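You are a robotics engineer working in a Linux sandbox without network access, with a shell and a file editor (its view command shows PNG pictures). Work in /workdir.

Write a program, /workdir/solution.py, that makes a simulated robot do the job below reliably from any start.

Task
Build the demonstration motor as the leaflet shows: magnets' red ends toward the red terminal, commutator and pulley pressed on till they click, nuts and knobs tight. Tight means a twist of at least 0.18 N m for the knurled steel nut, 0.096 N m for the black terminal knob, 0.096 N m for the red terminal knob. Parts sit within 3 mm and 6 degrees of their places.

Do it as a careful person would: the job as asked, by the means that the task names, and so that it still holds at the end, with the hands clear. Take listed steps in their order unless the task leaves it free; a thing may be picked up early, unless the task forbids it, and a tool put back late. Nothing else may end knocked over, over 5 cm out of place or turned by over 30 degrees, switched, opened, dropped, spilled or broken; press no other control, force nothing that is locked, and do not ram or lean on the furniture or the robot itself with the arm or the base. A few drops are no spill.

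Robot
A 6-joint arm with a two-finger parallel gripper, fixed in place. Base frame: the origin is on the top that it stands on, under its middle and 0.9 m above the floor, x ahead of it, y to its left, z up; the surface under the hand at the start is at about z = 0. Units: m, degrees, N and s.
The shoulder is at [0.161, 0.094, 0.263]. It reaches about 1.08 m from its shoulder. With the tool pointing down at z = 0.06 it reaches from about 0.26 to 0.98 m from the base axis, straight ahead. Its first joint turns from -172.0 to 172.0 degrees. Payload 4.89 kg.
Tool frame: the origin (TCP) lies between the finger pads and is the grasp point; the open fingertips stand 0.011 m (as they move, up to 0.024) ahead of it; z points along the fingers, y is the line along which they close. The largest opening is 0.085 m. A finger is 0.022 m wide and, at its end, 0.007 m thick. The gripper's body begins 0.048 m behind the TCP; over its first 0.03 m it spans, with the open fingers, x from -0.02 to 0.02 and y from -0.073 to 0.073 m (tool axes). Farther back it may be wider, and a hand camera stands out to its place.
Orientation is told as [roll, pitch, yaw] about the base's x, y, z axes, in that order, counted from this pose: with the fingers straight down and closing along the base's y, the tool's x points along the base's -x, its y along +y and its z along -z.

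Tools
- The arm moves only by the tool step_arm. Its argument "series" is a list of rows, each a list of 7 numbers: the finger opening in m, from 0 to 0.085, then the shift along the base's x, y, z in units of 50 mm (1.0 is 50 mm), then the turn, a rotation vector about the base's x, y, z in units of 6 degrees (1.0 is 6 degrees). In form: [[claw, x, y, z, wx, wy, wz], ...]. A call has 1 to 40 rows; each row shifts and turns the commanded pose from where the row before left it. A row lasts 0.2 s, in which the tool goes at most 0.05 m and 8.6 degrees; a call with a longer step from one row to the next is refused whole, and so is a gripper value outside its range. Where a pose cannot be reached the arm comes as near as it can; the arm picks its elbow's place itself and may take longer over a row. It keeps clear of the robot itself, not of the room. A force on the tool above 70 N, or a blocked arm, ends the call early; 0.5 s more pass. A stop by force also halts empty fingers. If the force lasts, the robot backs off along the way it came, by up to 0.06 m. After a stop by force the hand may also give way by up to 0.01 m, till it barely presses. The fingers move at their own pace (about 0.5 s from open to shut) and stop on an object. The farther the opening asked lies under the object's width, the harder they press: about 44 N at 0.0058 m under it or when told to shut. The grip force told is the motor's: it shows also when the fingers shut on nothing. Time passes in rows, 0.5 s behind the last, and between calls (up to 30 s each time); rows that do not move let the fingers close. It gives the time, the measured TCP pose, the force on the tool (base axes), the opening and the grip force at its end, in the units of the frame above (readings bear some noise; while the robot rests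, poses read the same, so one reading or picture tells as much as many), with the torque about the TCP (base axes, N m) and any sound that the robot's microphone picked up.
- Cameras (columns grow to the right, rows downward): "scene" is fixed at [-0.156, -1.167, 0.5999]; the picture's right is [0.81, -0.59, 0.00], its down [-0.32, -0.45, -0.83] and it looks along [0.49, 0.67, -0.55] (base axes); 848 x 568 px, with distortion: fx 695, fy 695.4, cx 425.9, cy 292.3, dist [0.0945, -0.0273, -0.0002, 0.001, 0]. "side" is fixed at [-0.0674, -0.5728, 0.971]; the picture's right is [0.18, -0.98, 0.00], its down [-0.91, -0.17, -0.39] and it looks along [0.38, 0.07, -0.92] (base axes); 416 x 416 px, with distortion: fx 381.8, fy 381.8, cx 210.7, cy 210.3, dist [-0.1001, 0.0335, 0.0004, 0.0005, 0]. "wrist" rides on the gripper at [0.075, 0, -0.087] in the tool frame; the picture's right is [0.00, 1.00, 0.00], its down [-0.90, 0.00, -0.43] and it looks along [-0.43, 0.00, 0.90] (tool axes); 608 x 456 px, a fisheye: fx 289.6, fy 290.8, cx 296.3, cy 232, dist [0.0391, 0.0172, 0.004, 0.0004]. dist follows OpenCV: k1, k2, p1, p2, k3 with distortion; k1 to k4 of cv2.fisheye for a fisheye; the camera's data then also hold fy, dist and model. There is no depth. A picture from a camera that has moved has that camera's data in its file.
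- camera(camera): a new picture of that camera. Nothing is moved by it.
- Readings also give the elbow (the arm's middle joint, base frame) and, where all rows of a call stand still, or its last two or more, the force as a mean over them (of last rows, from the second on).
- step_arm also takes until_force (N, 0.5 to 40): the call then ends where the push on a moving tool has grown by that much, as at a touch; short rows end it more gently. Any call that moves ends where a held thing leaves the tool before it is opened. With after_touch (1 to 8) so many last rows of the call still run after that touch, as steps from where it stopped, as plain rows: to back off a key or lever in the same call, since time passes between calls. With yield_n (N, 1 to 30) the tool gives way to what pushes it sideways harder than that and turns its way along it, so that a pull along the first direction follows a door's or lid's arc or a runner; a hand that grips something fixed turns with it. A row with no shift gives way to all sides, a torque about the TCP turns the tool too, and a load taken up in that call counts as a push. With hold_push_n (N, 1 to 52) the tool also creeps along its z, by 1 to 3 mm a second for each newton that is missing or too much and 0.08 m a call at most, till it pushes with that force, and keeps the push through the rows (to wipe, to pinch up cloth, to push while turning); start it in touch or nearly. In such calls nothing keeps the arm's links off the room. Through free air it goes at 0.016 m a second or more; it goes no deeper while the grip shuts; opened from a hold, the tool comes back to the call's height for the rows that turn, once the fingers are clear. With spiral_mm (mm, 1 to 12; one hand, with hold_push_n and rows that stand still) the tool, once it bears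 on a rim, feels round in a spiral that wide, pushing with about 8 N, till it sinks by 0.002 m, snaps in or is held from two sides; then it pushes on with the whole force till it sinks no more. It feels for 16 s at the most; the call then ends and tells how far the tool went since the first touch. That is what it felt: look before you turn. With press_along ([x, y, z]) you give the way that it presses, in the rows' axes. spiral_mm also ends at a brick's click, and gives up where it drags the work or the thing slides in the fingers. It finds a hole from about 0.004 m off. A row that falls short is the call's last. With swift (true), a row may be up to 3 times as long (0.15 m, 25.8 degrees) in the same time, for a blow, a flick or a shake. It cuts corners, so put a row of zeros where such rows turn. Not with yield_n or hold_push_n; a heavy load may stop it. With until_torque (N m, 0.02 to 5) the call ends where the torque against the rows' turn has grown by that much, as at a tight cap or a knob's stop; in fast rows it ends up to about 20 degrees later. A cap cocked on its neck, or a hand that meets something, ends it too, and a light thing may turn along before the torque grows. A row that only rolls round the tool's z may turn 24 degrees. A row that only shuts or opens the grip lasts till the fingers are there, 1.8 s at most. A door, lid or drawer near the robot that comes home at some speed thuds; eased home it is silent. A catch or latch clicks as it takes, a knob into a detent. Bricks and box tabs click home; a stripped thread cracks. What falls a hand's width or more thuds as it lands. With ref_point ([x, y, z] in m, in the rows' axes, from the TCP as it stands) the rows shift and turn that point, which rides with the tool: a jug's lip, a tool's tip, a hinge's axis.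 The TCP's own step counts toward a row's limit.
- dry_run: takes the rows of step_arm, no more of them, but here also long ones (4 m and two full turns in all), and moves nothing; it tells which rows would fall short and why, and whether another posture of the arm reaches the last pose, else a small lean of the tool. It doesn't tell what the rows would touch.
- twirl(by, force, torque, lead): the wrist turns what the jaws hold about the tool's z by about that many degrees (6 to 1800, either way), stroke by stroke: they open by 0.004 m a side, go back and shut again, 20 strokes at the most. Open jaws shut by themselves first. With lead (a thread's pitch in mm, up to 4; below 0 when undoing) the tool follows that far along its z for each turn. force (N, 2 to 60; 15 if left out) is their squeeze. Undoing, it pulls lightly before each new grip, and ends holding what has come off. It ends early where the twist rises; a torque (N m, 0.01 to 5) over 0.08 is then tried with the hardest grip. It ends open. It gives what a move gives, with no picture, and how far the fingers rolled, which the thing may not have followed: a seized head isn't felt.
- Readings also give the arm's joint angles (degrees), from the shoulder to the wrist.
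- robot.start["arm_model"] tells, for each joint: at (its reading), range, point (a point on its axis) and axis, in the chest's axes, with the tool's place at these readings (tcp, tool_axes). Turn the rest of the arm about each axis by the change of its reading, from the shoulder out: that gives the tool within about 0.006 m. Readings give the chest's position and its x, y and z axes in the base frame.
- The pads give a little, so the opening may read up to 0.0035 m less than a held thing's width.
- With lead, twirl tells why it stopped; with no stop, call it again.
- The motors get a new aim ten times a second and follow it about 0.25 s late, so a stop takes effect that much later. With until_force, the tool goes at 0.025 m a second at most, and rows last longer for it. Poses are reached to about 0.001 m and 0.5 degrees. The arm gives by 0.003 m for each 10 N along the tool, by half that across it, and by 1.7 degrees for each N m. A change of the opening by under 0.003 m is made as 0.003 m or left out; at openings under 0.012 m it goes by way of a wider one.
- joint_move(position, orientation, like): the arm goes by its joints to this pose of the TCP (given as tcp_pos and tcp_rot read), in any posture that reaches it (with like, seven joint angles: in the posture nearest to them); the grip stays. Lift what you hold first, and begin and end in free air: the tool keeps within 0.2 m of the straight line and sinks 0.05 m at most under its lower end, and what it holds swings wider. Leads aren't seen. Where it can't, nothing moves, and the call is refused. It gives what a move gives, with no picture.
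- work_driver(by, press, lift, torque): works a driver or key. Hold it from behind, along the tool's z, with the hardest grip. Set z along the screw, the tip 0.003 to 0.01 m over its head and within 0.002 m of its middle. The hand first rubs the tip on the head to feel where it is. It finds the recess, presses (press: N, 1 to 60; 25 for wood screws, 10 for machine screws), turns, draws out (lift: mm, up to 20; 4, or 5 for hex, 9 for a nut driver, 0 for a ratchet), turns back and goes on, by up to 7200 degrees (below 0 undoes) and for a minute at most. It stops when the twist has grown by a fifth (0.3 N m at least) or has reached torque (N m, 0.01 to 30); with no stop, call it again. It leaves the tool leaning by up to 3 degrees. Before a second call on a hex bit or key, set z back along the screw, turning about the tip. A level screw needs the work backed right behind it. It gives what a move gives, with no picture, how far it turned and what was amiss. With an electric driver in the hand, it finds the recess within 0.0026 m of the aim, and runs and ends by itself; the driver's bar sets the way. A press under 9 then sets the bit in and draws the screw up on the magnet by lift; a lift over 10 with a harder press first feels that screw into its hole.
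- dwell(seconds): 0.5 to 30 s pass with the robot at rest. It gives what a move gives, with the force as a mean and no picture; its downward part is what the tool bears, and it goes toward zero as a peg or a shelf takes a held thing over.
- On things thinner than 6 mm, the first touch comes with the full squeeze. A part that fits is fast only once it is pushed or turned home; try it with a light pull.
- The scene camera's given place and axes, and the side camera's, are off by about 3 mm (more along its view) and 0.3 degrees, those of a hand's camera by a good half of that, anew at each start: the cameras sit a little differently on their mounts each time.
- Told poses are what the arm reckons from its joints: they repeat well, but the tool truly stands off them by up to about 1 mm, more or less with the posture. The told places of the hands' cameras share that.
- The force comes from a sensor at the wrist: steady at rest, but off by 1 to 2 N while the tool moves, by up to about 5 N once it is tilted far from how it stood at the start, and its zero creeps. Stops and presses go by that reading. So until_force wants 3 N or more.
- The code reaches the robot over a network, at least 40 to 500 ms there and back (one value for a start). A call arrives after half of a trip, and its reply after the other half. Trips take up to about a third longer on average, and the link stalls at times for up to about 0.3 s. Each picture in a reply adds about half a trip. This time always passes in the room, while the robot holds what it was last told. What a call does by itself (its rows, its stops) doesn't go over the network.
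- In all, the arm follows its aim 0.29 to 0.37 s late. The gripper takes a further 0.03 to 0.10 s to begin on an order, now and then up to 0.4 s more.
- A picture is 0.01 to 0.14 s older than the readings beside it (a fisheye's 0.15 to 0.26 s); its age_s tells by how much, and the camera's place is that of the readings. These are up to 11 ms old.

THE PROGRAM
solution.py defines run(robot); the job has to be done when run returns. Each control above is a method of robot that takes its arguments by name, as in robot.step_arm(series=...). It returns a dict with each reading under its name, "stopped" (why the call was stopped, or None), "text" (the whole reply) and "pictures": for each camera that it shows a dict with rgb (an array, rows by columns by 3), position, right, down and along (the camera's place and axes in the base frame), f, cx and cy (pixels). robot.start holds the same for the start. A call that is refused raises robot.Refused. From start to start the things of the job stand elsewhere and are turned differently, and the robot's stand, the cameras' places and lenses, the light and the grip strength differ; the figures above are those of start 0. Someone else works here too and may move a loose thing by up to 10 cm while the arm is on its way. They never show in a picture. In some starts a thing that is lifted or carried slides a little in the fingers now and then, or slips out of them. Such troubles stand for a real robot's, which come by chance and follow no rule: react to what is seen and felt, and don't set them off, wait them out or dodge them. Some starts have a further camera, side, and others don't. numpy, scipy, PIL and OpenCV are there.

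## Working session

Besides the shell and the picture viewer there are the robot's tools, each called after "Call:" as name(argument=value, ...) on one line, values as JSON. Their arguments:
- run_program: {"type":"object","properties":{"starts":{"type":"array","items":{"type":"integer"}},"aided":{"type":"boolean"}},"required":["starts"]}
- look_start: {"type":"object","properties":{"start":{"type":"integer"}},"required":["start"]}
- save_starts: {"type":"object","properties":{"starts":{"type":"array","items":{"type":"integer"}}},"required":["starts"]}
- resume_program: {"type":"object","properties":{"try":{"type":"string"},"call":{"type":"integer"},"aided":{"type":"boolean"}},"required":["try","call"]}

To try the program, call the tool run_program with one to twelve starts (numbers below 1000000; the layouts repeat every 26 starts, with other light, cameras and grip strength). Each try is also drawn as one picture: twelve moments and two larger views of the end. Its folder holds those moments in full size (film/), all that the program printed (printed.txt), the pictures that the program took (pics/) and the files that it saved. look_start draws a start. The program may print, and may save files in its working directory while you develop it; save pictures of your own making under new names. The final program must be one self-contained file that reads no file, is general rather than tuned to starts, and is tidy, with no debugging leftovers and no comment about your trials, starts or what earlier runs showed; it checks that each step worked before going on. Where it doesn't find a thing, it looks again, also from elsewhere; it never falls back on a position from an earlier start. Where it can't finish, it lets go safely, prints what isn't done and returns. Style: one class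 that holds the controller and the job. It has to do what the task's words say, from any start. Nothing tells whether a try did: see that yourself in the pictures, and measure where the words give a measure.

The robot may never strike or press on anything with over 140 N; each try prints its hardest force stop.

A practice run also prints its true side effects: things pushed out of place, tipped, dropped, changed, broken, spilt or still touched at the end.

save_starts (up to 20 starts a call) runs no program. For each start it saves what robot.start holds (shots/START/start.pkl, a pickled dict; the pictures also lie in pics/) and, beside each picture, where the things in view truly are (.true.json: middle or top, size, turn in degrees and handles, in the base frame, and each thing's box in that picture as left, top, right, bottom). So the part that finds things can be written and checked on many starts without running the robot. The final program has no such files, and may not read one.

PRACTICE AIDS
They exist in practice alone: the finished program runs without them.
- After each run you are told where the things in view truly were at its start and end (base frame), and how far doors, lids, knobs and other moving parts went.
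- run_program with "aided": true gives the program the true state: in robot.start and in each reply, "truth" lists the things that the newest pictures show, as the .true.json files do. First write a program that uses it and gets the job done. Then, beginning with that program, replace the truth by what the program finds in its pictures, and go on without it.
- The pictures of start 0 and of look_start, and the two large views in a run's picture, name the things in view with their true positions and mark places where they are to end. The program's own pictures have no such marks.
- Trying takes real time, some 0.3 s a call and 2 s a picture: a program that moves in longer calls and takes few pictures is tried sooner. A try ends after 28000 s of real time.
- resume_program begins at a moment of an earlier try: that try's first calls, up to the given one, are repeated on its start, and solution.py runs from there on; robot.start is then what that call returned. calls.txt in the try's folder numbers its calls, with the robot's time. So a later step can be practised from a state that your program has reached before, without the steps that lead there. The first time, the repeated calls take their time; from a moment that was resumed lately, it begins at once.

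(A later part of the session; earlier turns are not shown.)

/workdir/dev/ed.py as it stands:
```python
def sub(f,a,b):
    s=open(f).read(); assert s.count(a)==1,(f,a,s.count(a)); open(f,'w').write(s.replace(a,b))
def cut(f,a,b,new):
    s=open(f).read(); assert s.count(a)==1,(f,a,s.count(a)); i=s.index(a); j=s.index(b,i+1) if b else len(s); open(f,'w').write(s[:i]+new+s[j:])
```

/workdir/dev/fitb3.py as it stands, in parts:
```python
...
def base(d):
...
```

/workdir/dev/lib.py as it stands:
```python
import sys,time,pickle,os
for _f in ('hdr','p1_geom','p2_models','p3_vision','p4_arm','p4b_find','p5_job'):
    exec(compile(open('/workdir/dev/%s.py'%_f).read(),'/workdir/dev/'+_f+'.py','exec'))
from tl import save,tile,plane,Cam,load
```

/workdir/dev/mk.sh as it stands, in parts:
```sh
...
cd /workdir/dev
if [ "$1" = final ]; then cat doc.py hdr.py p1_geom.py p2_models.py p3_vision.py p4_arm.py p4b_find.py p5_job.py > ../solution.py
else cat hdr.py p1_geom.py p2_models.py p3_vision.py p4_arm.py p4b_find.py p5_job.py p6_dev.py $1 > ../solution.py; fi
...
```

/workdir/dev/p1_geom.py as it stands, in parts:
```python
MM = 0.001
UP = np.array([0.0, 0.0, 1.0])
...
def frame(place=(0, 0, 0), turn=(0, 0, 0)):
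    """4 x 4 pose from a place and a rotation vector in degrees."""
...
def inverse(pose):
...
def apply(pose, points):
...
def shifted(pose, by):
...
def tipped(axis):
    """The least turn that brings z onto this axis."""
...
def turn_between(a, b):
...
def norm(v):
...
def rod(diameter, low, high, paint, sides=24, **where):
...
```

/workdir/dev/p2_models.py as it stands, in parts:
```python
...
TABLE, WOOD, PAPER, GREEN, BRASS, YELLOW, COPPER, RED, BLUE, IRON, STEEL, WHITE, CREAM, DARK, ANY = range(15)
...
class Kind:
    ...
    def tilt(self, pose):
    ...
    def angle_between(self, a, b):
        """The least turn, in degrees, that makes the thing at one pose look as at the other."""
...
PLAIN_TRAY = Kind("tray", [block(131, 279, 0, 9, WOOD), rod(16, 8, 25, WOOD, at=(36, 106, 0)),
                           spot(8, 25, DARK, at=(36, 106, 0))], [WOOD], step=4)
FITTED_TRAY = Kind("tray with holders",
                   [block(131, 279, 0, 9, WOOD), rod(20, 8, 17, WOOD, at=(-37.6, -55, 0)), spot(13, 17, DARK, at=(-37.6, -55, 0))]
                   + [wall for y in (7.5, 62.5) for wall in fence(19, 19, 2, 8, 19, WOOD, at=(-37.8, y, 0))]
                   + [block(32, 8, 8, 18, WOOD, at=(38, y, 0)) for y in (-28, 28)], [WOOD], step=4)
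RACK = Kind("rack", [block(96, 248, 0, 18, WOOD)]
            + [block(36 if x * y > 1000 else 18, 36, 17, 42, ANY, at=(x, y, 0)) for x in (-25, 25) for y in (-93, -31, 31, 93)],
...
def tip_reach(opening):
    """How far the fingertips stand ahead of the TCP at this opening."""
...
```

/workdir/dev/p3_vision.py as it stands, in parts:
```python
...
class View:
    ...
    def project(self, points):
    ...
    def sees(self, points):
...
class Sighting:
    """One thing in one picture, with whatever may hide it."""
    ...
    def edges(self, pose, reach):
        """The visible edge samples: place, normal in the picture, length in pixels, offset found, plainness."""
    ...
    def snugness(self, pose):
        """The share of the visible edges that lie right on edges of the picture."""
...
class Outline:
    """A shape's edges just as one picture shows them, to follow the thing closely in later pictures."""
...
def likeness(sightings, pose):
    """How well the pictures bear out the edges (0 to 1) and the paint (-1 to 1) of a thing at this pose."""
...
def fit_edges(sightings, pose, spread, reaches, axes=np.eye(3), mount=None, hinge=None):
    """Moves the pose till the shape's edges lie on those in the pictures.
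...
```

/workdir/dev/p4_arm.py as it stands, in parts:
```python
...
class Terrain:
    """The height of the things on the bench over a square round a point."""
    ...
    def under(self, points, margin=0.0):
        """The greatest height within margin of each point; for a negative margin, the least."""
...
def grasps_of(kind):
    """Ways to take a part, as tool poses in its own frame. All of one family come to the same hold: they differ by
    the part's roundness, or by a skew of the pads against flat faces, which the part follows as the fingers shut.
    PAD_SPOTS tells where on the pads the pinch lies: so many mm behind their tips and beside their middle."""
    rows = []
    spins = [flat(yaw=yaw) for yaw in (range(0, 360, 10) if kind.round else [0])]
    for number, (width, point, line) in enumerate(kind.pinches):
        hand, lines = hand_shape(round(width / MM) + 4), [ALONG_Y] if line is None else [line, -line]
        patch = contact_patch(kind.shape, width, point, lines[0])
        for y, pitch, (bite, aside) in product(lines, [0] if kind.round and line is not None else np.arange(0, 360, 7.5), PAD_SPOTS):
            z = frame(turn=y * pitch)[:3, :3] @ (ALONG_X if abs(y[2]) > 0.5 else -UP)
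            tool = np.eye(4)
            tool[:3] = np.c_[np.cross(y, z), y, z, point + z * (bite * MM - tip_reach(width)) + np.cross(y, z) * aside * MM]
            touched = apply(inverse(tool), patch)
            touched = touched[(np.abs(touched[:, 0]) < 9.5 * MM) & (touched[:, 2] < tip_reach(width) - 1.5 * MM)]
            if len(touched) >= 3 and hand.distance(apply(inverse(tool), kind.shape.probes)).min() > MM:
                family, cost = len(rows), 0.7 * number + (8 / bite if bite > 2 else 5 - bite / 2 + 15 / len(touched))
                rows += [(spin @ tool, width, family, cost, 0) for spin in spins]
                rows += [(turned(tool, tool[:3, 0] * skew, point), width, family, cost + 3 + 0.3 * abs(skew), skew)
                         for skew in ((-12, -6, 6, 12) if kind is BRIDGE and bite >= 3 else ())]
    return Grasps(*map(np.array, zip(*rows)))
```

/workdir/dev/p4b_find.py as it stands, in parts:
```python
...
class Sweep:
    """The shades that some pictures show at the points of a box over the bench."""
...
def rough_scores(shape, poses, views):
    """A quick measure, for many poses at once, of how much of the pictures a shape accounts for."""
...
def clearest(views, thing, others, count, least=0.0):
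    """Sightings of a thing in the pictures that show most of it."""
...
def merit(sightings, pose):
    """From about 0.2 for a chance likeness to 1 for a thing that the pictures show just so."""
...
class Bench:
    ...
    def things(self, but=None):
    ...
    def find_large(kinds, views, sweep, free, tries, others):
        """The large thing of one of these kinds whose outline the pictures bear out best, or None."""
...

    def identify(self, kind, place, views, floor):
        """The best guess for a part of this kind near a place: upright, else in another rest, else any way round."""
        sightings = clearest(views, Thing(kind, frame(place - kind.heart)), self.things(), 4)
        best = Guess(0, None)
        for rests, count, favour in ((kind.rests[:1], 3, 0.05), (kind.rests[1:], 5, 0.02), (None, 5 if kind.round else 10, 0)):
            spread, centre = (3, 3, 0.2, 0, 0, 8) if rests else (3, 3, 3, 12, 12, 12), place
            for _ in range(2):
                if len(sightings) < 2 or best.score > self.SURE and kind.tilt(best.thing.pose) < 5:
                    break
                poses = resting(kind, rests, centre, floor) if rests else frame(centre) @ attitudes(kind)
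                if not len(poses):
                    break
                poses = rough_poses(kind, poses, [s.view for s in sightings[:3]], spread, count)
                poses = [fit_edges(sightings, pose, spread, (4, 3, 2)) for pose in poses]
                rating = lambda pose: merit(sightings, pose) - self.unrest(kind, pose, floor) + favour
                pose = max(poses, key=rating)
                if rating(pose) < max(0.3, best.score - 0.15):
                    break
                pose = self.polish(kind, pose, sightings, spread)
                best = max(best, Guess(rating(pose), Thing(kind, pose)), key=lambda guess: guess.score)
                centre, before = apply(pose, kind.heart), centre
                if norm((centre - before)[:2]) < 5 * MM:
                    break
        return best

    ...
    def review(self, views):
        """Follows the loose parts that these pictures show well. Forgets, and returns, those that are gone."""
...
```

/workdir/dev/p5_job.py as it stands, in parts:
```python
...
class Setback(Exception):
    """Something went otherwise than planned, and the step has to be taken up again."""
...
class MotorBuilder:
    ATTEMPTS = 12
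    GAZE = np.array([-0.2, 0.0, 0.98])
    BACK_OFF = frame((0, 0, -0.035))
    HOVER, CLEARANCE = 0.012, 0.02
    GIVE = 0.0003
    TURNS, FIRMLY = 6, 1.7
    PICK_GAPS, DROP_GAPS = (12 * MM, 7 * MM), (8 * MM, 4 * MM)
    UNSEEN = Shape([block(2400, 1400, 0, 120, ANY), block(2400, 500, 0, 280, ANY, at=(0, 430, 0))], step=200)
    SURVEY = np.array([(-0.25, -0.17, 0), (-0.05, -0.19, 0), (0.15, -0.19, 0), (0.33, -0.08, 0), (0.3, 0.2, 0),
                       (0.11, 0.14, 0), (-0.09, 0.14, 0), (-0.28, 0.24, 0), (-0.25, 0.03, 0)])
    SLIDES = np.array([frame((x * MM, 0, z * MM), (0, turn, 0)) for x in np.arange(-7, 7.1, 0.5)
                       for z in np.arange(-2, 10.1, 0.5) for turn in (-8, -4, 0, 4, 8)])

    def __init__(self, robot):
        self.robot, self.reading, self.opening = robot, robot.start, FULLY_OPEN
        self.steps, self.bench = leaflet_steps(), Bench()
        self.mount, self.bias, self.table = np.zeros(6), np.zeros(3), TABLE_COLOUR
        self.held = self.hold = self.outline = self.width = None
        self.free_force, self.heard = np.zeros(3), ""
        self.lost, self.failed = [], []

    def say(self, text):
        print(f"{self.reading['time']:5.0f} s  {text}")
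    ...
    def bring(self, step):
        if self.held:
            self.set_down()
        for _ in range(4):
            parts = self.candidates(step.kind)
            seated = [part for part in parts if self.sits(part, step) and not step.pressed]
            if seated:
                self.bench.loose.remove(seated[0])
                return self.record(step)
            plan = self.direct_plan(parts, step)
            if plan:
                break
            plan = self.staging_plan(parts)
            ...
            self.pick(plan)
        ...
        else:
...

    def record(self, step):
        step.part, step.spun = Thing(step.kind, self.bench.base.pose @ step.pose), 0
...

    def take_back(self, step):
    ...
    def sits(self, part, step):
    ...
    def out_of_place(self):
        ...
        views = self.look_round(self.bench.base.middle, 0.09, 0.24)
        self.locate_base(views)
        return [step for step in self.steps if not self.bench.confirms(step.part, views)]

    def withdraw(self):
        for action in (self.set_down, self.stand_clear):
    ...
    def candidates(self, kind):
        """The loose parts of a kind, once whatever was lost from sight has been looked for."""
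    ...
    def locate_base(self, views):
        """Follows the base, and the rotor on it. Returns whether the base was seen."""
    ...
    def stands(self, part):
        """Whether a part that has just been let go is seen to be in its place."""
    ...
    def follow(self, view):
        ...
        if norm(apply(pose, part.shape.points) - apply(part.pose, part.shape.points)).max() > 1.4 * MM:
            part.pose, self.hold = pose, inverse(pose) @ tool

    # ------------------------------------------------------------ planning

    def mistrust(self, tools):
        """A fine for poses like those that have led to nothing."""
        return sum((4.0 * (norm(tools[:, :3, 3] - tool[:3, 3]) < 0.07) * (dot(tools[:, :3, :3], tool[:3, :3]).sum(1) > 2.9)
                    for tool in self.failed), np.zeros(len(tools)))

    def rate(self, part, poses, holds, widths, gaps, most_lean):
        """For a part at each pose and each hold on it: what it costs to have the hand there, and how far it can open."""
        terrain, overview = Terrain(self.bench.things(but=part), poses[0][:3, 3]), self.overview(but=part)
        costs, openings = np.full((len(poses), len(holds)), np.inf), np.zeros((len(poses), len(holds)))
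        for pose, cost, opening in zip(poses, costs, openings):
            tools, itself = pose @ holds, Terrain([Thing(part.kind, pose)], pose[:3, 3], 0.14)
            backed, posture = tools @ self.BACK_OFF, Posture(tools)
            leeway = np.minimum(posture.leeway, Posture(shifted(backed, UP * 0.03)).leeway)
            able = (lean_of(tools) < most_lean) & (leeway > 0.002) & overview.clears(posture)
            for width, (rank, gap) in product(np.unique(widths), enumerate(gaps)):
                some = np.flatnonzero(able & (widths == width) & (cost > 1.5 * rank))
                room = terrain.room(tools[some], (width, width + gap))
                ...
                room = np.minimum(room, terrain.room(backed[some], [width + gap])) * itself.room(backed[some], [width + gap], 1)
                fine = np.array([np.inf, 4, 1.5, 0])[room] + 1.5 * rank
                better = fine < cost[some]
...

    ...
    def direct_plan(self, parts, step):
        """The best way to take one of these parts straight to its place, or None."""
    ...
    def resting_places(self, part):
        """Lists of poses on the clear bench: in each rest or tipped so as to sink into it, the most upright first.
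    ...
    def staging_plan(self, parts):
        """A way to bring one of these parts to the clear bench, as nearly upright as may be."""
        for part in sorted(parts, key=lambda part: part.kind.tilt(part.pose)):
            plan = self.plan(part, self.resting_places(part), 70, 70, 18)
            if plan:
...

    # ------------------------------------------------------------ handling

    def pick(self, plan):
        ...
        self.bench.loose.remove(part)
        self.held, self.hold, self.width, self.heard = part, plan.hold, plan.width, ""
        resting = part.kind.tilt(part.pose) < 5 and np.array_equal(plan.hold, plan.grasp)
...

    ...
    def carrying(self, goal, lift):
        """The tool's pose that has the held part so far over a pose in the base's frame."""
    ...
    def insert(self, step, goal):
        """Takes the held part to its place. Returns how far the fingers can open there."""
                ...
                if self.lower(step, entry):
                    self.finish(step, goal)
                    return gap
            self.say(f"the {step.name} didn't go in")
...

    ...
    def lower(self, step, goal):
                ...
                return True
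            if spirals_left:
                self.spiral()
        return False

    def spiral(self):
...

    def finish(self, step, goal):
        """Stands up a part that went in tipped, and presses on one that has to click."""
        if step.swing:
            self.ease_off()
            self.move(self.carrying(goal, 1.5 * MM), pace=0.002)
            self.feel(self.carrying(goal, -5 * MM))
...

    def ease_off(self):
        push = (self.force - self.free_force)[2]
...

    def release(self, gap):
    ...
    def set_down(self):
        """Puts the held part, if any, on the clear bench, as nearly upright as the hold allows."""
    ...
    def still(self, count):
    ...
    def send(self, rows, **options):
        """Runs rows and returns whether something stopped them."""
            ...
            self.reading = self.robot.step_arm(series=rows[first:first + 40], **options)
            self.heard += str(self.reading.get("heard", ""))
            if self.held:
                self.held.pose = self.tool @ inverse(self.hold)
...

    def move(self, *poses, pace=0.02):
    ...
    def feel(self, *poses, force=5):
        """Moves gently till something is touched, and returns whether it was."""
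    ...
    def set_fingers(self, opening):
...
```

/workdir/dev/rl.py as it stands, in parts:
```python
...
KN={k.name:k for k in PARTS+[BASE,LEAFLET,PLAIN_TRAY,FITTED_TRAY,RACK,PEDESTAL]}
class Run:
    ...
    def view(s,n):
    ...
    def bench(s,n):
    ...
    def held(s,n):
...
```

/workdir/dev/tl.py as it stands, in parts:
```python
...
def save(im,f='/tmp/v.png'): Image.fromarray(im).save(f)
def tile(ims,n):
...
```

View /tmp/v.png

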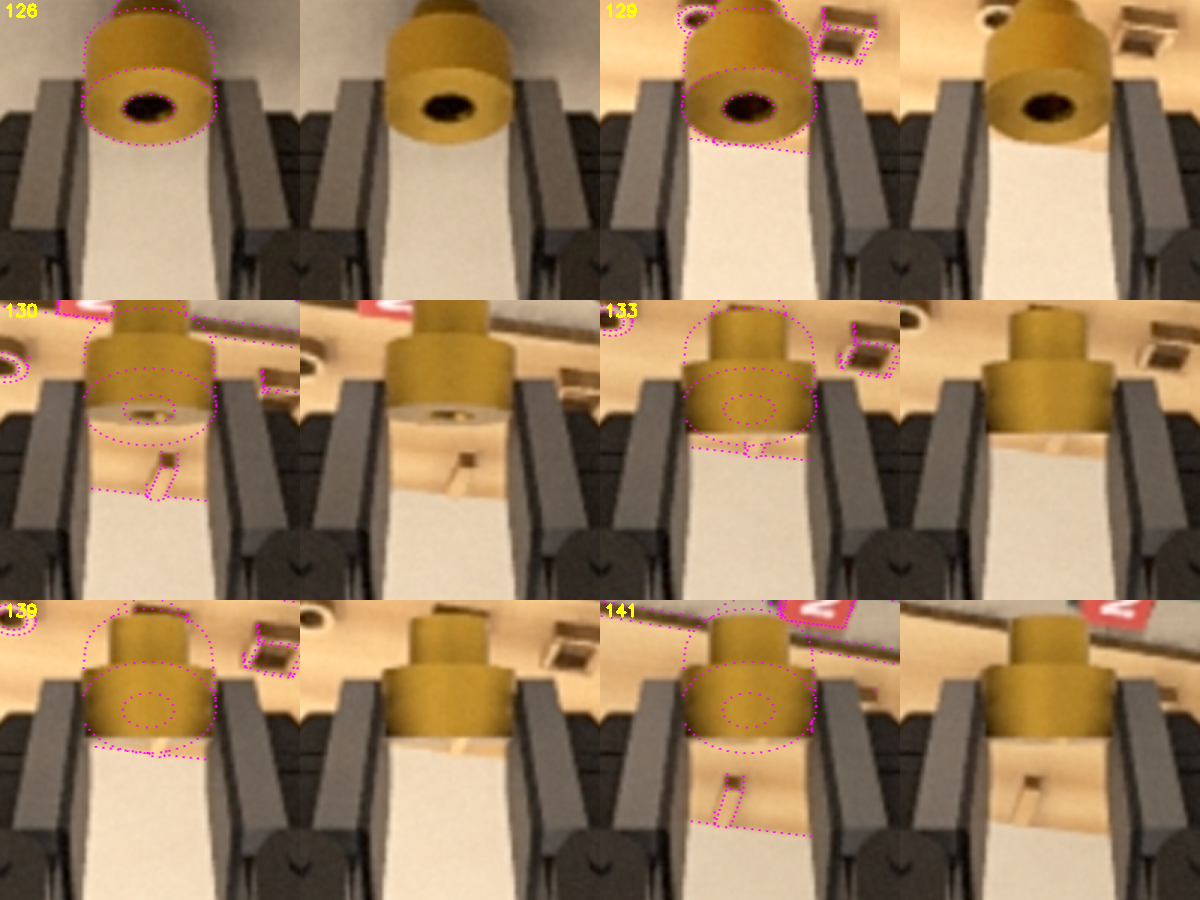

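```bash
cd /workdir/runs; awk '/rotor: done/,/commutator: done/' 027_start5/log.txt | grep -v "pic \|look_round" | cut -c1-200 | head -60; awk '/second brush holder: done/,/second pillar: done/' 027_start5/log.txt | grep -v "pic \|look_round" | cut -c1-200 | head -70;  cat 02[67]*/log.txt | grep "follow snug" | awk '{print int($3*10)/10}' | sort | uniq -c
```

```text
== t289 [538 s real, cpu 66] rotor: done
   base False [0. 0. 0.] 0.00 like 0.59
     guess commutator [-312.   52.   11.] tilt 90 score 0.79
   find_parts missing [] cpu 1
   plan commutator [-311.6   52.2   10.9] tilt 90 None cpu 0.5
== t301 [560 s real, cpu 68] the commutator can't be taken where it lies
   base False [0. 0. 0.] 0.00 like 0.66
     guess commutator [-312.   52.   11.] tilt 90 score 0.77
   find_parts missing [] cpu 1
   plan commutator [-311.7   52.2   11.4] tilt 90 None cpu 0.3
== t313 [579 s real, cpu 71] the commutator can't be taken where it lies
   base False [0. 0. 0.] 0.00 like 0.63
     guess commutator [-312.   52.   11.] tilt 90 score 0.77
   find_parts missing [] cpu 1
   plan commutator [-311.6   52.3   11.1] tilt 90 cost 17.9 w22 gap 7 lean 45/31 leeway 0.096 cpu 0.9
== t325 [603 s real, cpu 74] moving the commutator to where it can be taken better
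  #168 t331 pick/travel  n15 tcp [-276.9   35.1   85.7] F[1.3 0.2 0.3] Tz0.13 w28.4 j7 26
  #170 t335 pick/feel {'until_force': 6} n15 tcp [-298.6   45.6   30.9] F[-0.1  0.1  0.7] Tz-0.03 w28.4 j7 28
  #171 t336 pick/set_fingers  n2 tcp [-298.6   45.6   30.8] F[-0.  -0.1  0.7] Tz-0.01 w22.0 j7 28
  #172 t338 pick/move  n4 tcp [-298.7   45.5   42.8] part [-318.1   55.3   23.1] F[0.9 0.4 0.2] Tz0.04 w22.0 j7 28
  #174 t344 set_down/travel  n24 tcp [  86.3 -186.6   49.3] part [ 100.1 -190.8   22.4] F[ 0.1 -1.1  0.3] Tz-0.07 w22.0 j7 0
   follow snug 0.66 slid [ 0.9  0.  -0. ] [-0.1 -0.1  0. ]
  #176 t346 set_down/feel {'until_force': 4} n6 tcp [  87.3 -185.6   29.8] part [ 100.3 -189.7    2.5] F[ 0.3 -0.2  1. ] Tz-0.03 w22.0 j7 0 stopped in row 6: touch
  #177 t348 set_down/release/set_fingers  n2 tcp [  87.3 -185.6   29.8] F[ 0.1 -0.3  0.3] Tz-0.03 w33.6 j7 0
  #178 t349 set_down/release/move  n3 tcp [  69.7 -181.4   60.5] F[ 0.2 -0.6  0. ] Tz-0.04 w33.6 j7 1
   base True [-0.3  0.2  0.5] 0.02 like 0.55
     guess commutator [ 104. -190.    8.] tilt 180 score 0.77
   find_parts missing [] cpu 1
   plan commutator [ 103.7 -190.1    7.8] tilt 180 cost 9.4 w22 gap 12 lean 60/16 leeway 0.063 cpu 2.8
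== t360 [660 s real, cpu 79] moving the commutator to where it can be taken better
  #187 t368 pick/travel  n17 tcp [ 130.7 -224.8   72.9] F[0.8 0.3 0.3] Tz0.03 w33.6 j7 18
  #189 t372 pick/feel {'until_force': 6} n14 tcp [ 113.6 -201.7   24.1] F[0.4 0.4 0.5] Tz0.00 w33.6 j7 19
  #190 t373 pick/set_fingers  n2 tcp [ 113.6 -201.7   24. ] F[0.3 0.4 0.6] Tz0.02 w21.2 j7 19
  #191 t375 pick/move  n4 tcp [ 113.6 -201.8   35.9] part [ 105.2 -191.4   27.1] F[ 0.4  0.2 -0.4] Tz0.03 w21.2 j7 19
  #193 t381 set_down/travel  n22 tcp [ 107.2 -184.9   51.7] part [ 104.  -187.7   34.3] F[0.8 0.2 0.3] Tz0.04 w21.2 j7 146
   follow snug 0.65 slid [ 0.1 -0.1  0.1] [0.1 0.1 0.1]
  #195 t384 set_down/feel {'until_force': 4} n7 tcp [ 108.  -183.9   31.4] part [ 104.8 -186.5   13.9] F[ 0.7 -0.1  0.2] Tz0.02 w21.2 j7 146 stopped in row 7: touch
  #196 t385 set_down/release/set_fingers  n2 tcp [ 107.8 -184.2   32.1] F[0.6 0.1 0.5] Tz0.02 w34.0 j7 146
  #197 t386 set_down/release/move  n3 tcp [ 115.6 -179.4   65.3] F[1.2 0.7 0.6] Tz0.05 w34.0 j7 147
   base True [-0.1  0.  -0.1] 0.19 like 0.56
     guess commutator [  98. -188.   11.] tilt 90 score 0.77
   find_parts missing [] cpu 1
   plan commutator [  97.8 -187.6   10.6] tilt 90 cost 17.1 w22 gap 12 lean 60/30 leeway 0.033 cpu 0.9
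== t400 [722 s real, cpu 84] moving the commutator to where it can be taken better
   dry None
  #207 t408 pick/travel  n26 tcp [  52.9 -215.2   70. ] F[-0.3 -1.  -0.2] Tz0.13 w34.0 j7 137
   review ['knurled nut 0.41', 'knurled nut 0.43']
  #209 t412 pick/feel {'until_force': 6} n14 tcp [  76.9 -199.3   23.2] F[-0.7 -0.7 -0.4] Tz0.13 w34.0 j7 142
  #210 t413 pick/set_fingers  n2 tcp [  77.  -199.3   23.2] F[-0.6 -0.9 -0.9] Tz0.12 w22.0 j7 142
  #211 t415 pick/move  n4 tcp [  76.8 -199.4   34.7] part [ 102.5 -183.9   22.1] F[ 0.1 -0.9 -1.4] Tz0.04 w22.0 j7 142
  #213 t421 set_down/travel  n24 tcp [  88.1 -187.6   52.2] part [  99.5 -190.6   19.8] F[ 0.4 -0.3  0.3] Tz-0.05 w22.0 j7 1
   follow snug 0.64 slid [ 0.  -0.   0.1] [-0.1 -0.   0.1]
  #215 t423 set_down/feel {'until_force': 4} n7 tcp [  89.  -187.4   32.5] part [ 100.7 -190.4    0.1] F[ 0.9 -0.5  0.7] Tz-0.05 w22.0 j7 1 stopped in row 7: touch
  #216 t425 set_down/release/set_fingers  n2 tcp [  89.  -187.4   32.5] F[ 0.8 -0.5  0.1] Tz-0.05 w33.6 j7 1
  #217 t426 set_down/release/move  n3 tcp [  71.1 -184.1   62.4] F[ 1.  -0.1  0. ] Tz-0.09 w33.6 j7 1
   base True [-0.1  0.1  0.6] -0.24 like 0.55
     guess commutator [ 102. -190.    8.] tilt 0 score 0.74
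   find_parts missing [] cpu 0
   plan commutator [ 102.2 -189.6    7.7] tilt 0 cost 4.3 w22 gap 12 lean 0/0 leeway 0.072 cpu 1.7
  #226 t442 pick/travel  n8 tcp [ 102.9 -189.4   95.8] F[-0.   0.5  0.2] Tz-0.01 w34.0 j7 3
== t555 [1003 s real, cpu 96] second brush holder: done
   base True [-0.1 -0.3 -0.3] -0.01 like 0.66
     guess pillar [242. 153.  47.] tilt 0 score 0.61
     guess pillar [219. 185.  10.] tilt 88 score 0.40
     guess pillar [242. 153.  48.] tilt 0 score 0.59
     guess pillar [242. 153.  48.] tilt 0 score 0.59
     guess pillar [242. 153.  48.] tilt 0 score 0.59
   find_parts missing [] cpu 5
   base True [ 1.1 -0.4  0.5] -0.06 like 0.63
     guess pillar [176. 151.  48.] tilt 0 score 0.67
     guess pillar [162. 198.   3.] tilt 90 score 0.41
     guess pillar [160. 197.   7.] tilt 90 score 0.45
     guess pillar [159. 197.   7.] tilt 90 score 0.45
     guess pillar [176. 151.  48.] tilt 0 score 0.67
   find_parts missing [] cpu 6
   plan pillar [242.4 151.9  46.9] tilt 0 cost 3.6 w16 gap 12 lean 7/8 leeway 0.055 cpu 4.8
   plan pillar [175.9 150.7  47.9] tilt 0 cost 2.4 w16 gap 12 lean 0/0 leeway 0.082 cpu 4.9
  #304 t603 pick/travel  n7 tcp [176.  151.7 153. ] F[-0.1  0.1  0. ] Tz0.00 w28.0 j7 3
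  #306 t607 pick/feel {'until_force': 6} n14 tcp [176.1 151.7  88.5] F[0.4 0.  0.7] Tz-0.01 w28.0 j7 3
  #307 t608 pick/set_fingers  n2 tcp [176.1 151.6  88.6] F[0.1 0.2 0.6] Tz-0.01 w16.0 j7 3
  #309 t611 insert/travel  n12 tcp [ -0.2  52.8 221.2] part [ -0.7  52.  141.5] F[ 0.4  0.3 -0.2] Tz-0.01 w15.6 j7 45
  #310 t613 insert/feel {'until_force': 8} n2 tcp [  0.9  52.3 213.5] part [  0.9  52.2 133.8] F[ 0.2 -0.1 -0.1] Tz0.00 w15.6 j7 44
   follow snug 0.51 slid [-2.7  0.3 -1.1] [-0.5 -7.3  0. ]
   base True [-0.6  0.4 -0.1] 0.20 like 0.59
== t613 [1098 s real, cpu 121] as the pillar is held, the hand has no room at its place
  #312 t617 set_down/travel  n13 tcp [ 101.8 -189.9   97.6] part [  99.2 -190.1   19. ] F[ 0.3 -0.  -0.2] Tz0.00 w15.6 j7 2
   follow snug 0.44 slid [ 0.1 -0.1  0.2] [-0. -0. -0.]
  #314 t619 set_down/feel {'until_force': 4} n6 tcp [ 103.8 -189.3   79.7] part [ 101.2 -189.7    0.9] F[ 0.3 -0.1  1.2] Tz-0.02 w15.6 j7 1 stopped in row 6: touch
  #315 t620 set_down/release/set_fingers  n2 tcp [ 103.7 -189.4   79.6] F[-0.   0.3  0.6] Tz0.01 w27.6 j7 1
  #316 t622 set_down/release/move  n3 tcp [ 107.5 -190.   114.3] F[0.7 0.4 0.1] Tz0.00 w27.6 j7 1
   base True [-0.6  0.1  0. ] -0.02 like 0.61
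     guess pillar [ 101. -189.   39.] tilt 0 score 0.53
     guess pillar [ 101. -189.   39.] tilt 0 score 0.53
     guess pillar [ 101. -189.   39.] tilt 0 score 0.53
   find_parts missing [] cpu 3
   plan pillar [243.3 152.3  47. ] tilt 0 cost 3.6 w16 gap 12 lean 7/8 leeway 0.055 cpu 4.0
   plan pillar [ 101.1 -189.4   38.9] tilt 0 cost 2.4 w16 gap 12 lean 0/0 leeway 0.058 cpu 4.8
  #325 t647 pick/travel  n8 tcp [ 101.5 -188.   144.7] F[ 0.3  0.2 -0.3] Tz-0.01 w28.0 j7 -1
   review ['pillar 0.44']
  #327 t651 pick/feel {'until_force': 6} n14 tcp [ 101.  -189.4   79.7] F[0.5 0.1 0.3] Tz0.01 w28.0 j7 -1
  #328 t652 pick/set_fingers  n2 tcp [ 101.  -189.4   79.7] F[ 0.5 -0.2  0.4] Tz0.01 w15.6 j7 -1
  #330 t656 insert/travel  n14 tcp [ -0.3  52.7 222.6] part [ -0.2  52.1 142.8] F[ 0.3  0.1 -0.4] Tz-0.01 w15.6 j7 45
  #331 t657 insert/feel {'until_force': 8} n2 tcp [  0.3  52.5 213.1] part [  0.4  51.9 133.3] F[ 0.6 -0.2  0.2] Tz0.01 w15.6 j7 44
   follow snug 0.57 slid [ 0.1 -0.1  0.1] [-0. -0. -0.]
   base True [ 0.1 -0.2 -0.9] -0.11 like 0.60
  #333 t659 insert/approach/move  n2 tcp [  0.1  52.5 207.8] part [  0.   51.8 127.9] F[0.3 0.6 0.3] Tz-0.02 w15.6 j7 44
  #334 t665 insert/lower/feel {'until_force': 5} n24 tcp [  0.1  52.9 100.5] part [ 0.  52.2 20.6] F[0.5 0.1 0.9] Tz0.02 w15.6 j7 45 stopped in row 24: touch
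   follow snug 0.39 slid [-0.4  0.4 -0.3] [-0.1 -0.  -0. ]
  #336 t666 release/set_fingers  n2 tcp [  0.1  52.9 100.4] F[ 0.5 -0.3 -0.1] Tz0.01 w23.6 j7 45
  #337 t668 release/move  n3 tcp [ -0.2  51.9 135.3] F[-0.2 -0.9 -0.3] Tz-0.03 w23.6 j7 44
   base True [0.6 0.1 1.1] -0.08 like 0.59
   confirms pillar True 1 0.65 [-0.1  0.2  0.9] at [ 0. 52. 20.]
== t668 [1188 s real, cpu 137] first pillar: done
   plan pillar [242.7 152.5  46.9] tilt 0 cost 3.6 w16 gap 12 lean 7/8 leeway 0.055 cpu 4.1
  #339 t676 pick/travel  n13 tcp [237.2 151.9 152.1] F[ 0.3 -0.5 -0. ] Tz0.00 w27.6 j7 -2
  #341 t680 pick/feel {'until_force': 6} n14 tcp [239.2 152.5  86.9] F[ 0.2 -0.2  0.4] Tz0.00 w27.6 j7 -2
  #342 t681 pick/set_fingers  n2 tcp [239.2 152.4  86.7] F[0.4 0.  0.4] Tz-0.01 w16.0 j7 -2
  #344 t685 insert/travel  n15 tcp [ -1.  -50.  220.8] part [  0.9 -52.3 142. ] F[ 0.1  0.2 -0.4] Tz-0.02 w16.0 j7 47
  #345 t686 insert/feel {'until_force': 8} n2 tcp [ -2.  -49.7 212.1] part [ -0.7 -51.7 133.3] F[ 0.5 -0.3 -0.2] Tz-0.02 w16.0 j7 47
   follow snug 0.54 slid [-0.3  0.4 -0.5] [-0.6 -2.1  0.1]
   base True [-0.8 -0.  -1.2] 0.07 like 0.62
  #347 t688 insert/approach/move  n2 tcp [ -0.4 -50.9 205.9] part [  0.  -52.3 127.5] F[ 0.2 -0.2  0.3] Tz-0.01 w16.0 j7 46
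  #348 t693 insert/lower/feel {'until_force': 5} n24 tcp [  0.1 -50.9  99. ] part [  0.7 -52.3  20.6] F[0.3 0.3 0.7] Tz-0.01 w16.0 j7 46 stopped in row 24: touch
   follow snug 0.45 slid [ 0.4  0.2 -0.2] [-0. -0.  0.]
  #350 t695 release/set_fingers  n2 tcp [  0.1 -50.9  99. ] F[ 0.5 -0.1  0.1] Tz-0.02 w23.6 j7 46
  #351 t696 release/move  n3 tcp [ -2.5 -48.9 133.8] F[ 1.1 -0.3  0.3] Tz-0.04 w23.6 j7 46
   base True [0.2 0.1 0.6] -0.04 like 0.59
   confirms pillar True 1 0.40 [-0.6 -0.7 -0.1] at [  0. -52.  20.]
== t696 [1237 s real, cpu 142] second pillar: done
      6 0.1
     18 0.2
     12 0.3
     38 0.4
    127 0.5
    153 0.6
     79 0.7
     34 0.8
      1 0.9
```

```bash
cd /workdir/dev; cat > t10.py <<'E'
from rl import *
r=Run('027_start22'); ims=[]
for n in range(118,127):
    v=r.view(n); b=r.bench(n); t=[t for t in b.fixtures if t.kind is FITTED_TRAY][0]
    P=fit_edges([Sighting(t,v,[])],t.pose,(4,4,0,0,0,2),(6,4,3,2))
    for x in (-.033,.033):
        p=apply(P,[x,.1155,.025])
        if v.sees(p) and norm(p-v.eye)<.3:
            z=6; lo=v.project(p)-25; im=cv2.warpAffine(v.picture['rgb'],np.array([[z,0,-lo[0]*z],[0,z,-lo[1]*z]]),(300,300),flags=cv2.INTER_CUBIC)
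            for h in (9,19,29,39):
                q=(v.project(apply(P,[x,.1155,h*MM]))-lo)*z; cv2.circle(im,tuple(int(k) for k in q),2,(255,0,255),-1)
            ims.append(im)
print(len(ims)); save(tile(ims[:8],4))
E
python3 t10.py
```

```text
3
```

View /tmp/v.png

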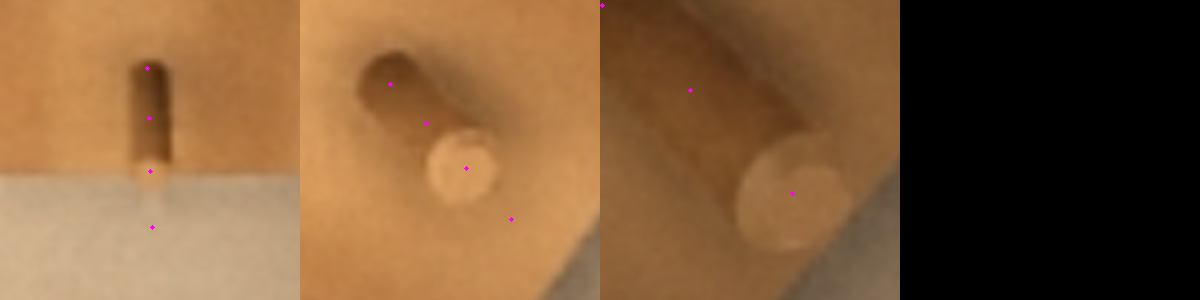

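```bash
cd /workdir/dev; awk '/t313 /,/commutator: done/' ../runs/027_start5/log.txt | grep "pic \|guess" | tr '\n' ';' | sed 's/look_round.look_at.look//g' | cut -c1-900; cat > vk.py <<'E'
from rl import *
r=Run(sys.argv[1]); kind=KN[sys.argv[2]]; ims=[]
for a in sys.argv[3:]:
    n,m=map(int,(a+':'+a).split(':')[:2]); v=r.view(n); T=[t for t in r.bench(m).things()+[r.held(m)] if t and t.kind is kind]; t=min(T,key=lambda t:norm(t.middle-v.eye)); z=.02*300/kind.shape.radius/290*norm(t.middle-v.eye)/.06
    lo=v.project(t.middle)-150/z; im=cv2.warpAffine((255*(v.picture['rgb']/255.)**.75).astype(np.uint8),np.array([[z,0,-lo[0]*z],[0,z,-lo[1]*z]]),(300,300),flags=cv2.INTER_CUBIC)
    e=Sighting(t,v,[],held=True).edges(t.pose,2)
    for p in ((v.project(e[0])-lo)*z if e else []): cv2.circle(im,tuple(int(q*16) for q in p),8,(255,0,255),-1,cv2.LINE_AA,4)
    q=(v.project(apply(t.pose,UP*kind.shape.high[2]))-lo)*z; cv2.circle(im,tuple(int(k) for k in q),3,(0,255,0),-1)
    cv2.putText(im,str(n),(4,16),0,.55,(255,255,0),2); ims.append(im)
save(tile(ims,4))
E
```

```text
   pic 65 ;     guess commutator [-312.   52.   11.] tilt 90 score 0.77;   pic 66 ;   pic 67 ;   pic 68 ;   pic 69 ;     guess commutator [-312.   52.   11.] tilt 90 score 0.77;   pic 70 pick/look;   pic 71 pick/look;   pic 72 set_down/look;   pic 73 ;   pic 74 ;   pic 75 ;   pic 76 ;     guess commutator [ 104. -190.    8.] tilt 180 score 0.77;   pic 77 pick/look;   pic 78 pick/look;   pic 79 set_down/look;   pic 80 ;   pic 81 ;   pic 82 ;   pic 83 ;     guess commutator [  98. -188.   11.] tilt 90 score 0.77;   pic 84 pick/look;   pic 85 pick/look;   pic 86 set_down/look;   pic 87 ;   pic 88 ;   pic 89 ;   pic 90 ;     guess commutator [ 102. -190.    8.] tilt 0 score 0.74;   pic 91 pick/look;   pic 92 pick/look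;   pic 93 insert/take_aim/look;   pic 94 insert/thread/look;   pic 95 insert/thread/look;   pic 96 insert/lower/look;   pic 97 stands/look;
```

```bash
cd /workdir/dev; python3 vk.py 027_start5 commutator 66:70 67:70 68:70 69:70 71 72 73:77 75:77 80:84 82:84 87:91 92
```

```text
(no output)
```

View /tmp/v.png

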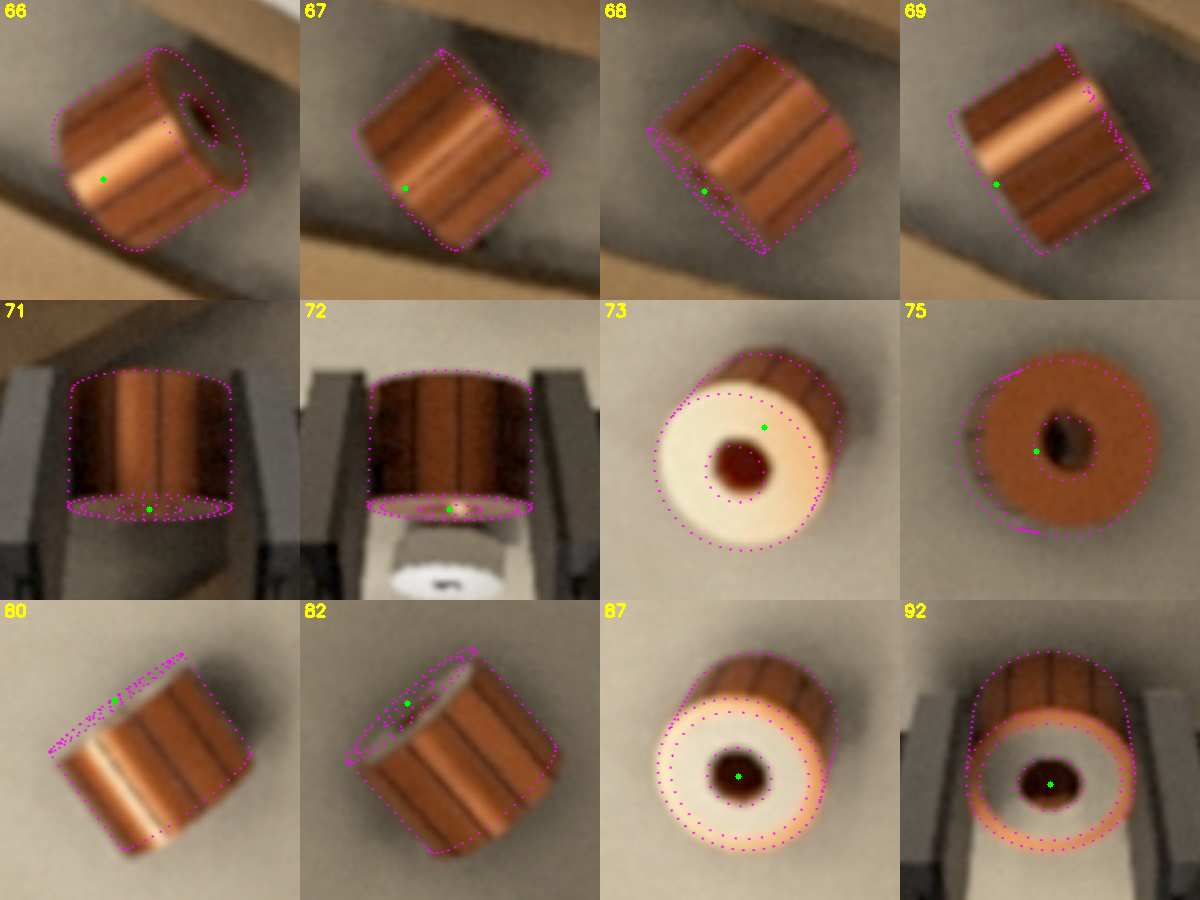

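```bash
cd /workdir/dev; python3 - <<'E'
from ed import *
sub('p2_models.py','''for y in (-28, 28)], [WOOD], step=4)''','''for y in (-28, 28)]
                   + [rod(5, 8, 29, WOOD, sides=12, at=(x, 115.5, 0)) for x in (-33, 33)], [WOOD], step=4)''')
sub('p4_arm.py','''                family, cost = len(rows), 0.7 * number + (8 / bite if bite > 2 else 5 - bite / 2 + 15 / len(touched))
''','''                family, cost = len(rows), 0.7 * number + (8 / bite if bite > 2 else 5 - bite / 2) + max(36 / len(touched) - 4, 0)
''')
sub('p4b_find.py','''    def identify(self''','''    def follow_trays(self, views):
        """Finds anew the trays that these pictures show, in case they have been moved."""
        for tray in [thing for thing in self.fixtures if thing.kind in (PLAIN_TRAY, FITTED_TRAY)]:
            others = self.things(but=tray)
            sightings = clearest([view for view in views if norm(view.eye - tray.middle) < 0.35], tray, others, 4, least=0.4)
            if len(sightings) > 1 and likeness(sightings, tray.pose)[0] < 0.4:
                sweep = Sweep(views, tray.pose, (-0.22, -0.3), (0.22, 0.3), 5 * MM, [9 * MM])
                free = Terrain(others, tray.middle, 0.5, 4 * MM).under(sweep.points, 0.01) == 0
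                found = self.find_large([tray.kind], views, sweep, free, 1, others) or tray
                tray.pose = max(tray.pose, found.pose, key=lambda pose: likeness(sightings, pose)[0])

    def identify(self''')
sub('p5_job.py','''        self.locate_base(views)
        self.bench.review(views)
''','''        self.locate_base(views)
        self.bench.follow_trays(views)
        self.bench.review(views)
''')
# bring
cut('p5_job.py','''        for _ in range(4):
            parts = self.candidates(step.kind)''','''    def record(self''','''        for fussy in (step.kind.shape.high[2] < 0.05, False, False, False, False):
            parts = self.candidates(step.kind)
            seated = [part for part in parts if self.sits(part, step) and not step.pressed]
            if seated:
                self.bench.loose.remove(seated[0])
                return self.record(step)
            plan = self.direct_plan(parts, step)
            staging = (not plan or fussy and plan.cost > 11) and self.staging_plan(parts)
            if not staging:
                break
            self.say(f"moving the {step.kind.name} to where it can be taken better")
            self.pick(staging)
            self.set_down()
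        if staging or not plan:
            for part in parts:
                part.doubtful = True
            raise Setback(f"no way found to take the {step.kind.name} to its place")
        self.pick(plan)
        gap = self.insert(step, inverse(self.bench.base.pose) @ plan.goal)
        self.record(step)
        self.release(gap)
        if step.pressed:
            self.press_on(step)
        elif not self.stands(step.part):
            self.take_back(step)
            raise Setback(f"the {step.name} isn't in its place")

''')
cut('p5_job.py','''        for part in sorted(parts, key=lambda part: part.kind.tilt(part.pose)):
            plan = self.plan(part, self.resting_places''','''    # ------------------------------------------------------------ handling''','''        for most, part in product((16, 40), sorted(parts, key=lambda part: part.kind.tilt(part.pose))):
            plan = self.plan(part, self.resting_places(part), 70, 70, most)
            if plan:
                return plan
        return None

''')
sub('p5_job.py','as nearly upright as may be."""','as nearly upright as may be, or None."""')
sub('p5_job.py','(12 * MM, 7 * MM), (8 * MM','(12 * MM, 7 * MM, 4 * MM), (8 * MM')
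sub('p5_job.py','fine = np.array([np.inf, 4, 1.5, 0])[room] + 1.5 * rank','fine = np.array([np.inf, 4, 1.5, 0])[room] + 1.5 * rank ** 2')
sub('p5_job.py','(cost > 1.5 * rank))','(cost > 1.5 * rank ** 2))')
sub('p5_job.py','''                    self.finish(step, goal)
''','''                    if step.swing:
                        self.stand_up(goal)
''')
cut('p5_job.py','''    def finish(self''','''    def ease_off''','''    def stand_up(self, goal):
        """Rights a part that went in tipped."""
        self.ease_off()
        self.move(self.carrying(goal, 1.5 * MM), pace=0.002)
        self.feel(self.carrying(goal, -5 * MM))

    def press_on(self, step):
        """Pushes a part down the shaft till it clicks, with a fingertip on each side of the shaft."""
        self.set_fingers(0.012)
        tips = apply(self.tool, UP * tip_reach(0.012))
        top = apply(step.part.pose, UP * step.kind.shape.high[2])
        self.free_force = self.force
        self.feel(shifted(self.tool, top + UP * 6 * MM - tips), shifted(self.tool, top - UP * 4 * MM - tips))
        for push in (28, 36, 44):
            if not self.clicked:
                self.send(self.still(8), hold_push_n=push, press_along=[0, 0, -1])
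        self.ease_off()
        self.move(shifted(self.tool, UP * 0.03))
        if not self.clicked:
            self.take_back(step)
            raise Setback(f"the {step.name} didn't click")
        self.stands(step.part)

''')
sub('p5_job.py','self.free_force, self.heard = np.zeros(3), ""','self.free_force, self.clicked = np.zeros(3), False')
sub('p5_job.py','self.held, self.hold, self.width, self.heard = part, plan.hold, plan.width, ""','self.held, self.hold, self.width, self.clicked = part, plan.hold, plan.width, False')
sub('p5_job.py','''            self.heard += str(self.reading.get("heard", ""))
''','''            self.clicked |= any(sound in str(self.reading.get("heard")) for sound in ("snap", "click"))
''')
sub('p5_job.py','''            if spirals_left:
                self.spiral()
''','''            if step.kind.angle_between(self.held.pose, self.bench.base.pose @ goal) > 8:
                break
            if spirals_left:
                self.spiral()
''')
sub('p5_job.py','''            part.pose, self.hold = pose, inverse(pose) @ tool

''','''            part.pose, self.hold = pose, inverse(pose) @ tool
        if sighting.snugness(pose) < 0.35:
            self.find_swivel(view)

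    def find_swivel(self, view):
        """Looks for the held part in all the ways that it can have turned between the pads."""
        part, tool = self.held, view.tool
        sighting = Sighting(part, view, self.bench.things(), held=True)
        tips = frame(UP * tip_reach(self.width))
        poses = tool @ tips @ self.SWIVELS @ inverse(tool @ tips) @ part.pose
        starts = [part.pose, *poses[np.argsort(-rough_scores(part.shape, poses, [view]))[:8]]]
        fits = [fit_edges([sighting], start, (2, 0.5, 2, 1, 5, 1), (6, 4, 3, 2, 1.5), tool[:3, :3]) for start in starts]
        best = np.argmax([merit([sighting], fit) + 0.1 * (fit is fits[0]) for fit in fits])
        if best:
            part.pose = fits[best]
            self.hold, self.outline = inverse(part.pose) @ tool, Outline(sighting, part.pose)

''')
sub('p5_job.py','''for turn in (-8, -4, 0, 4, 8)])
''','''for turn in (-8, -4, 0, 4, 8)])
    SWIVELS = np.array([frame((x * MM, 0, z * MM), (0, turn, 0)) for x in range(-8, 9, 2) for z in range(-8, 9, 2)
                        for turn in range(-70, 71, 10)])
''')
E
cat > t11.py <<'E'
from rl import *
r=Run(sys.argv[1]); ims=[]
for n in map(int,sys.argv[2:]):
    M=r.M(n); v=r.view(n); h=r.held(n); M.held=h; M.width=r.S[n]['width']; M.hold=inverse(h.pose)@v.tool; p0=h.pose.copy(); t0=time.time(); M.find_swivel(v)
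    sg=Sighting(h,v,M.bench.things(),held=True); print(n,h.kind.name,(v.tool[:3,:3].T@turn_between(p0,h.pose)).round(),'merit %.2f -> %.2f'%(merit([sg],p0),merit([sg],h.pose)),'%.1fs'%(time.time()-t0))
    p=apply(v.tool,[0,0,.018]); lo=v.project(p)-[50,65]; z=3; im=cv2.warpAffine((255*(v.picture['rgb']/255.)**.75).astype(np.uint8),np.array([[3,0,-lo[0]*3],[0,3,-lo[1]*3]]),(300,300),flags=cv2.INTER_CUBIC)
    e=sg.edges(h.pose,2)
    for p in ((v.project(e[0])-lo)*z if e else []): cv2.circle(im,tuple(int(q*16) for q in p),8,(255,0,255),-1,cv2.LINE_AA,4)
    ims.append(im)
save(tile(ims,4))
E
python3 t11.py 027_start22 129 130 131 133 139 141 148 151; grep -B1 "follow snug 0.[0-3]" ../runs/02[67]*/log.txt | grep "pic " | grep -v 027_start22 | sed 's/..\/runs\///;s/log.txt//'
```

```text
129 flanged bush [0. 0. 0.] merit 0.71 -> 0.71 0.5s
130 flanged bush [-1. 25.  0.] merit 0.36 -> 0.75 0.2s
131 flanged bush [-0. 30.  0.] merit 0.37 -> 0.75 0.1s
133 flanged bush [ 0. 36. -0.] merit 0.38 -> 0.81 0.1s
139 flanged bush [ 0. 43. -0.] merit 0.42 -> 0.81 0.1s
141 flanged bush [ 0. 44. -0.] merit 0.39 -> 0.81 0.1s
148 flanged bush [ 0. 44. -0.] merit 0.36 -> 0.76 0.1s
151 flanged bush [-0. 44.  0.] merit 0.30 -> 0.82 0.1s
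026_start27/-   pic 44 insert/lower/look
026_start27/-   pic 88 insert/lower/look
026_start27/-   pic 138 insert/lower/look
026_start4/-   pic 62 insert/lower/look
026_start4/-   pic 139 insert/lower/look
026_start4/-   pic 147 insert/lower/look
026_start4/-   pic 153 insert/take_aim/look
026_start4/-   pic 155 insert/thread/look
026_start4/-   pic 156 insert/lower/look
027_start20/-   pic 38 insert/lower/look
027_start20/-   pic 45 insert/lower/look
027_start20/-   pic 77 set_down/look
027_start20/-   pic 98 insert/lower/look
027_start20/-   pic 138 insert/lower/look
027_start5/-   pic 130 insert/lower/look
```

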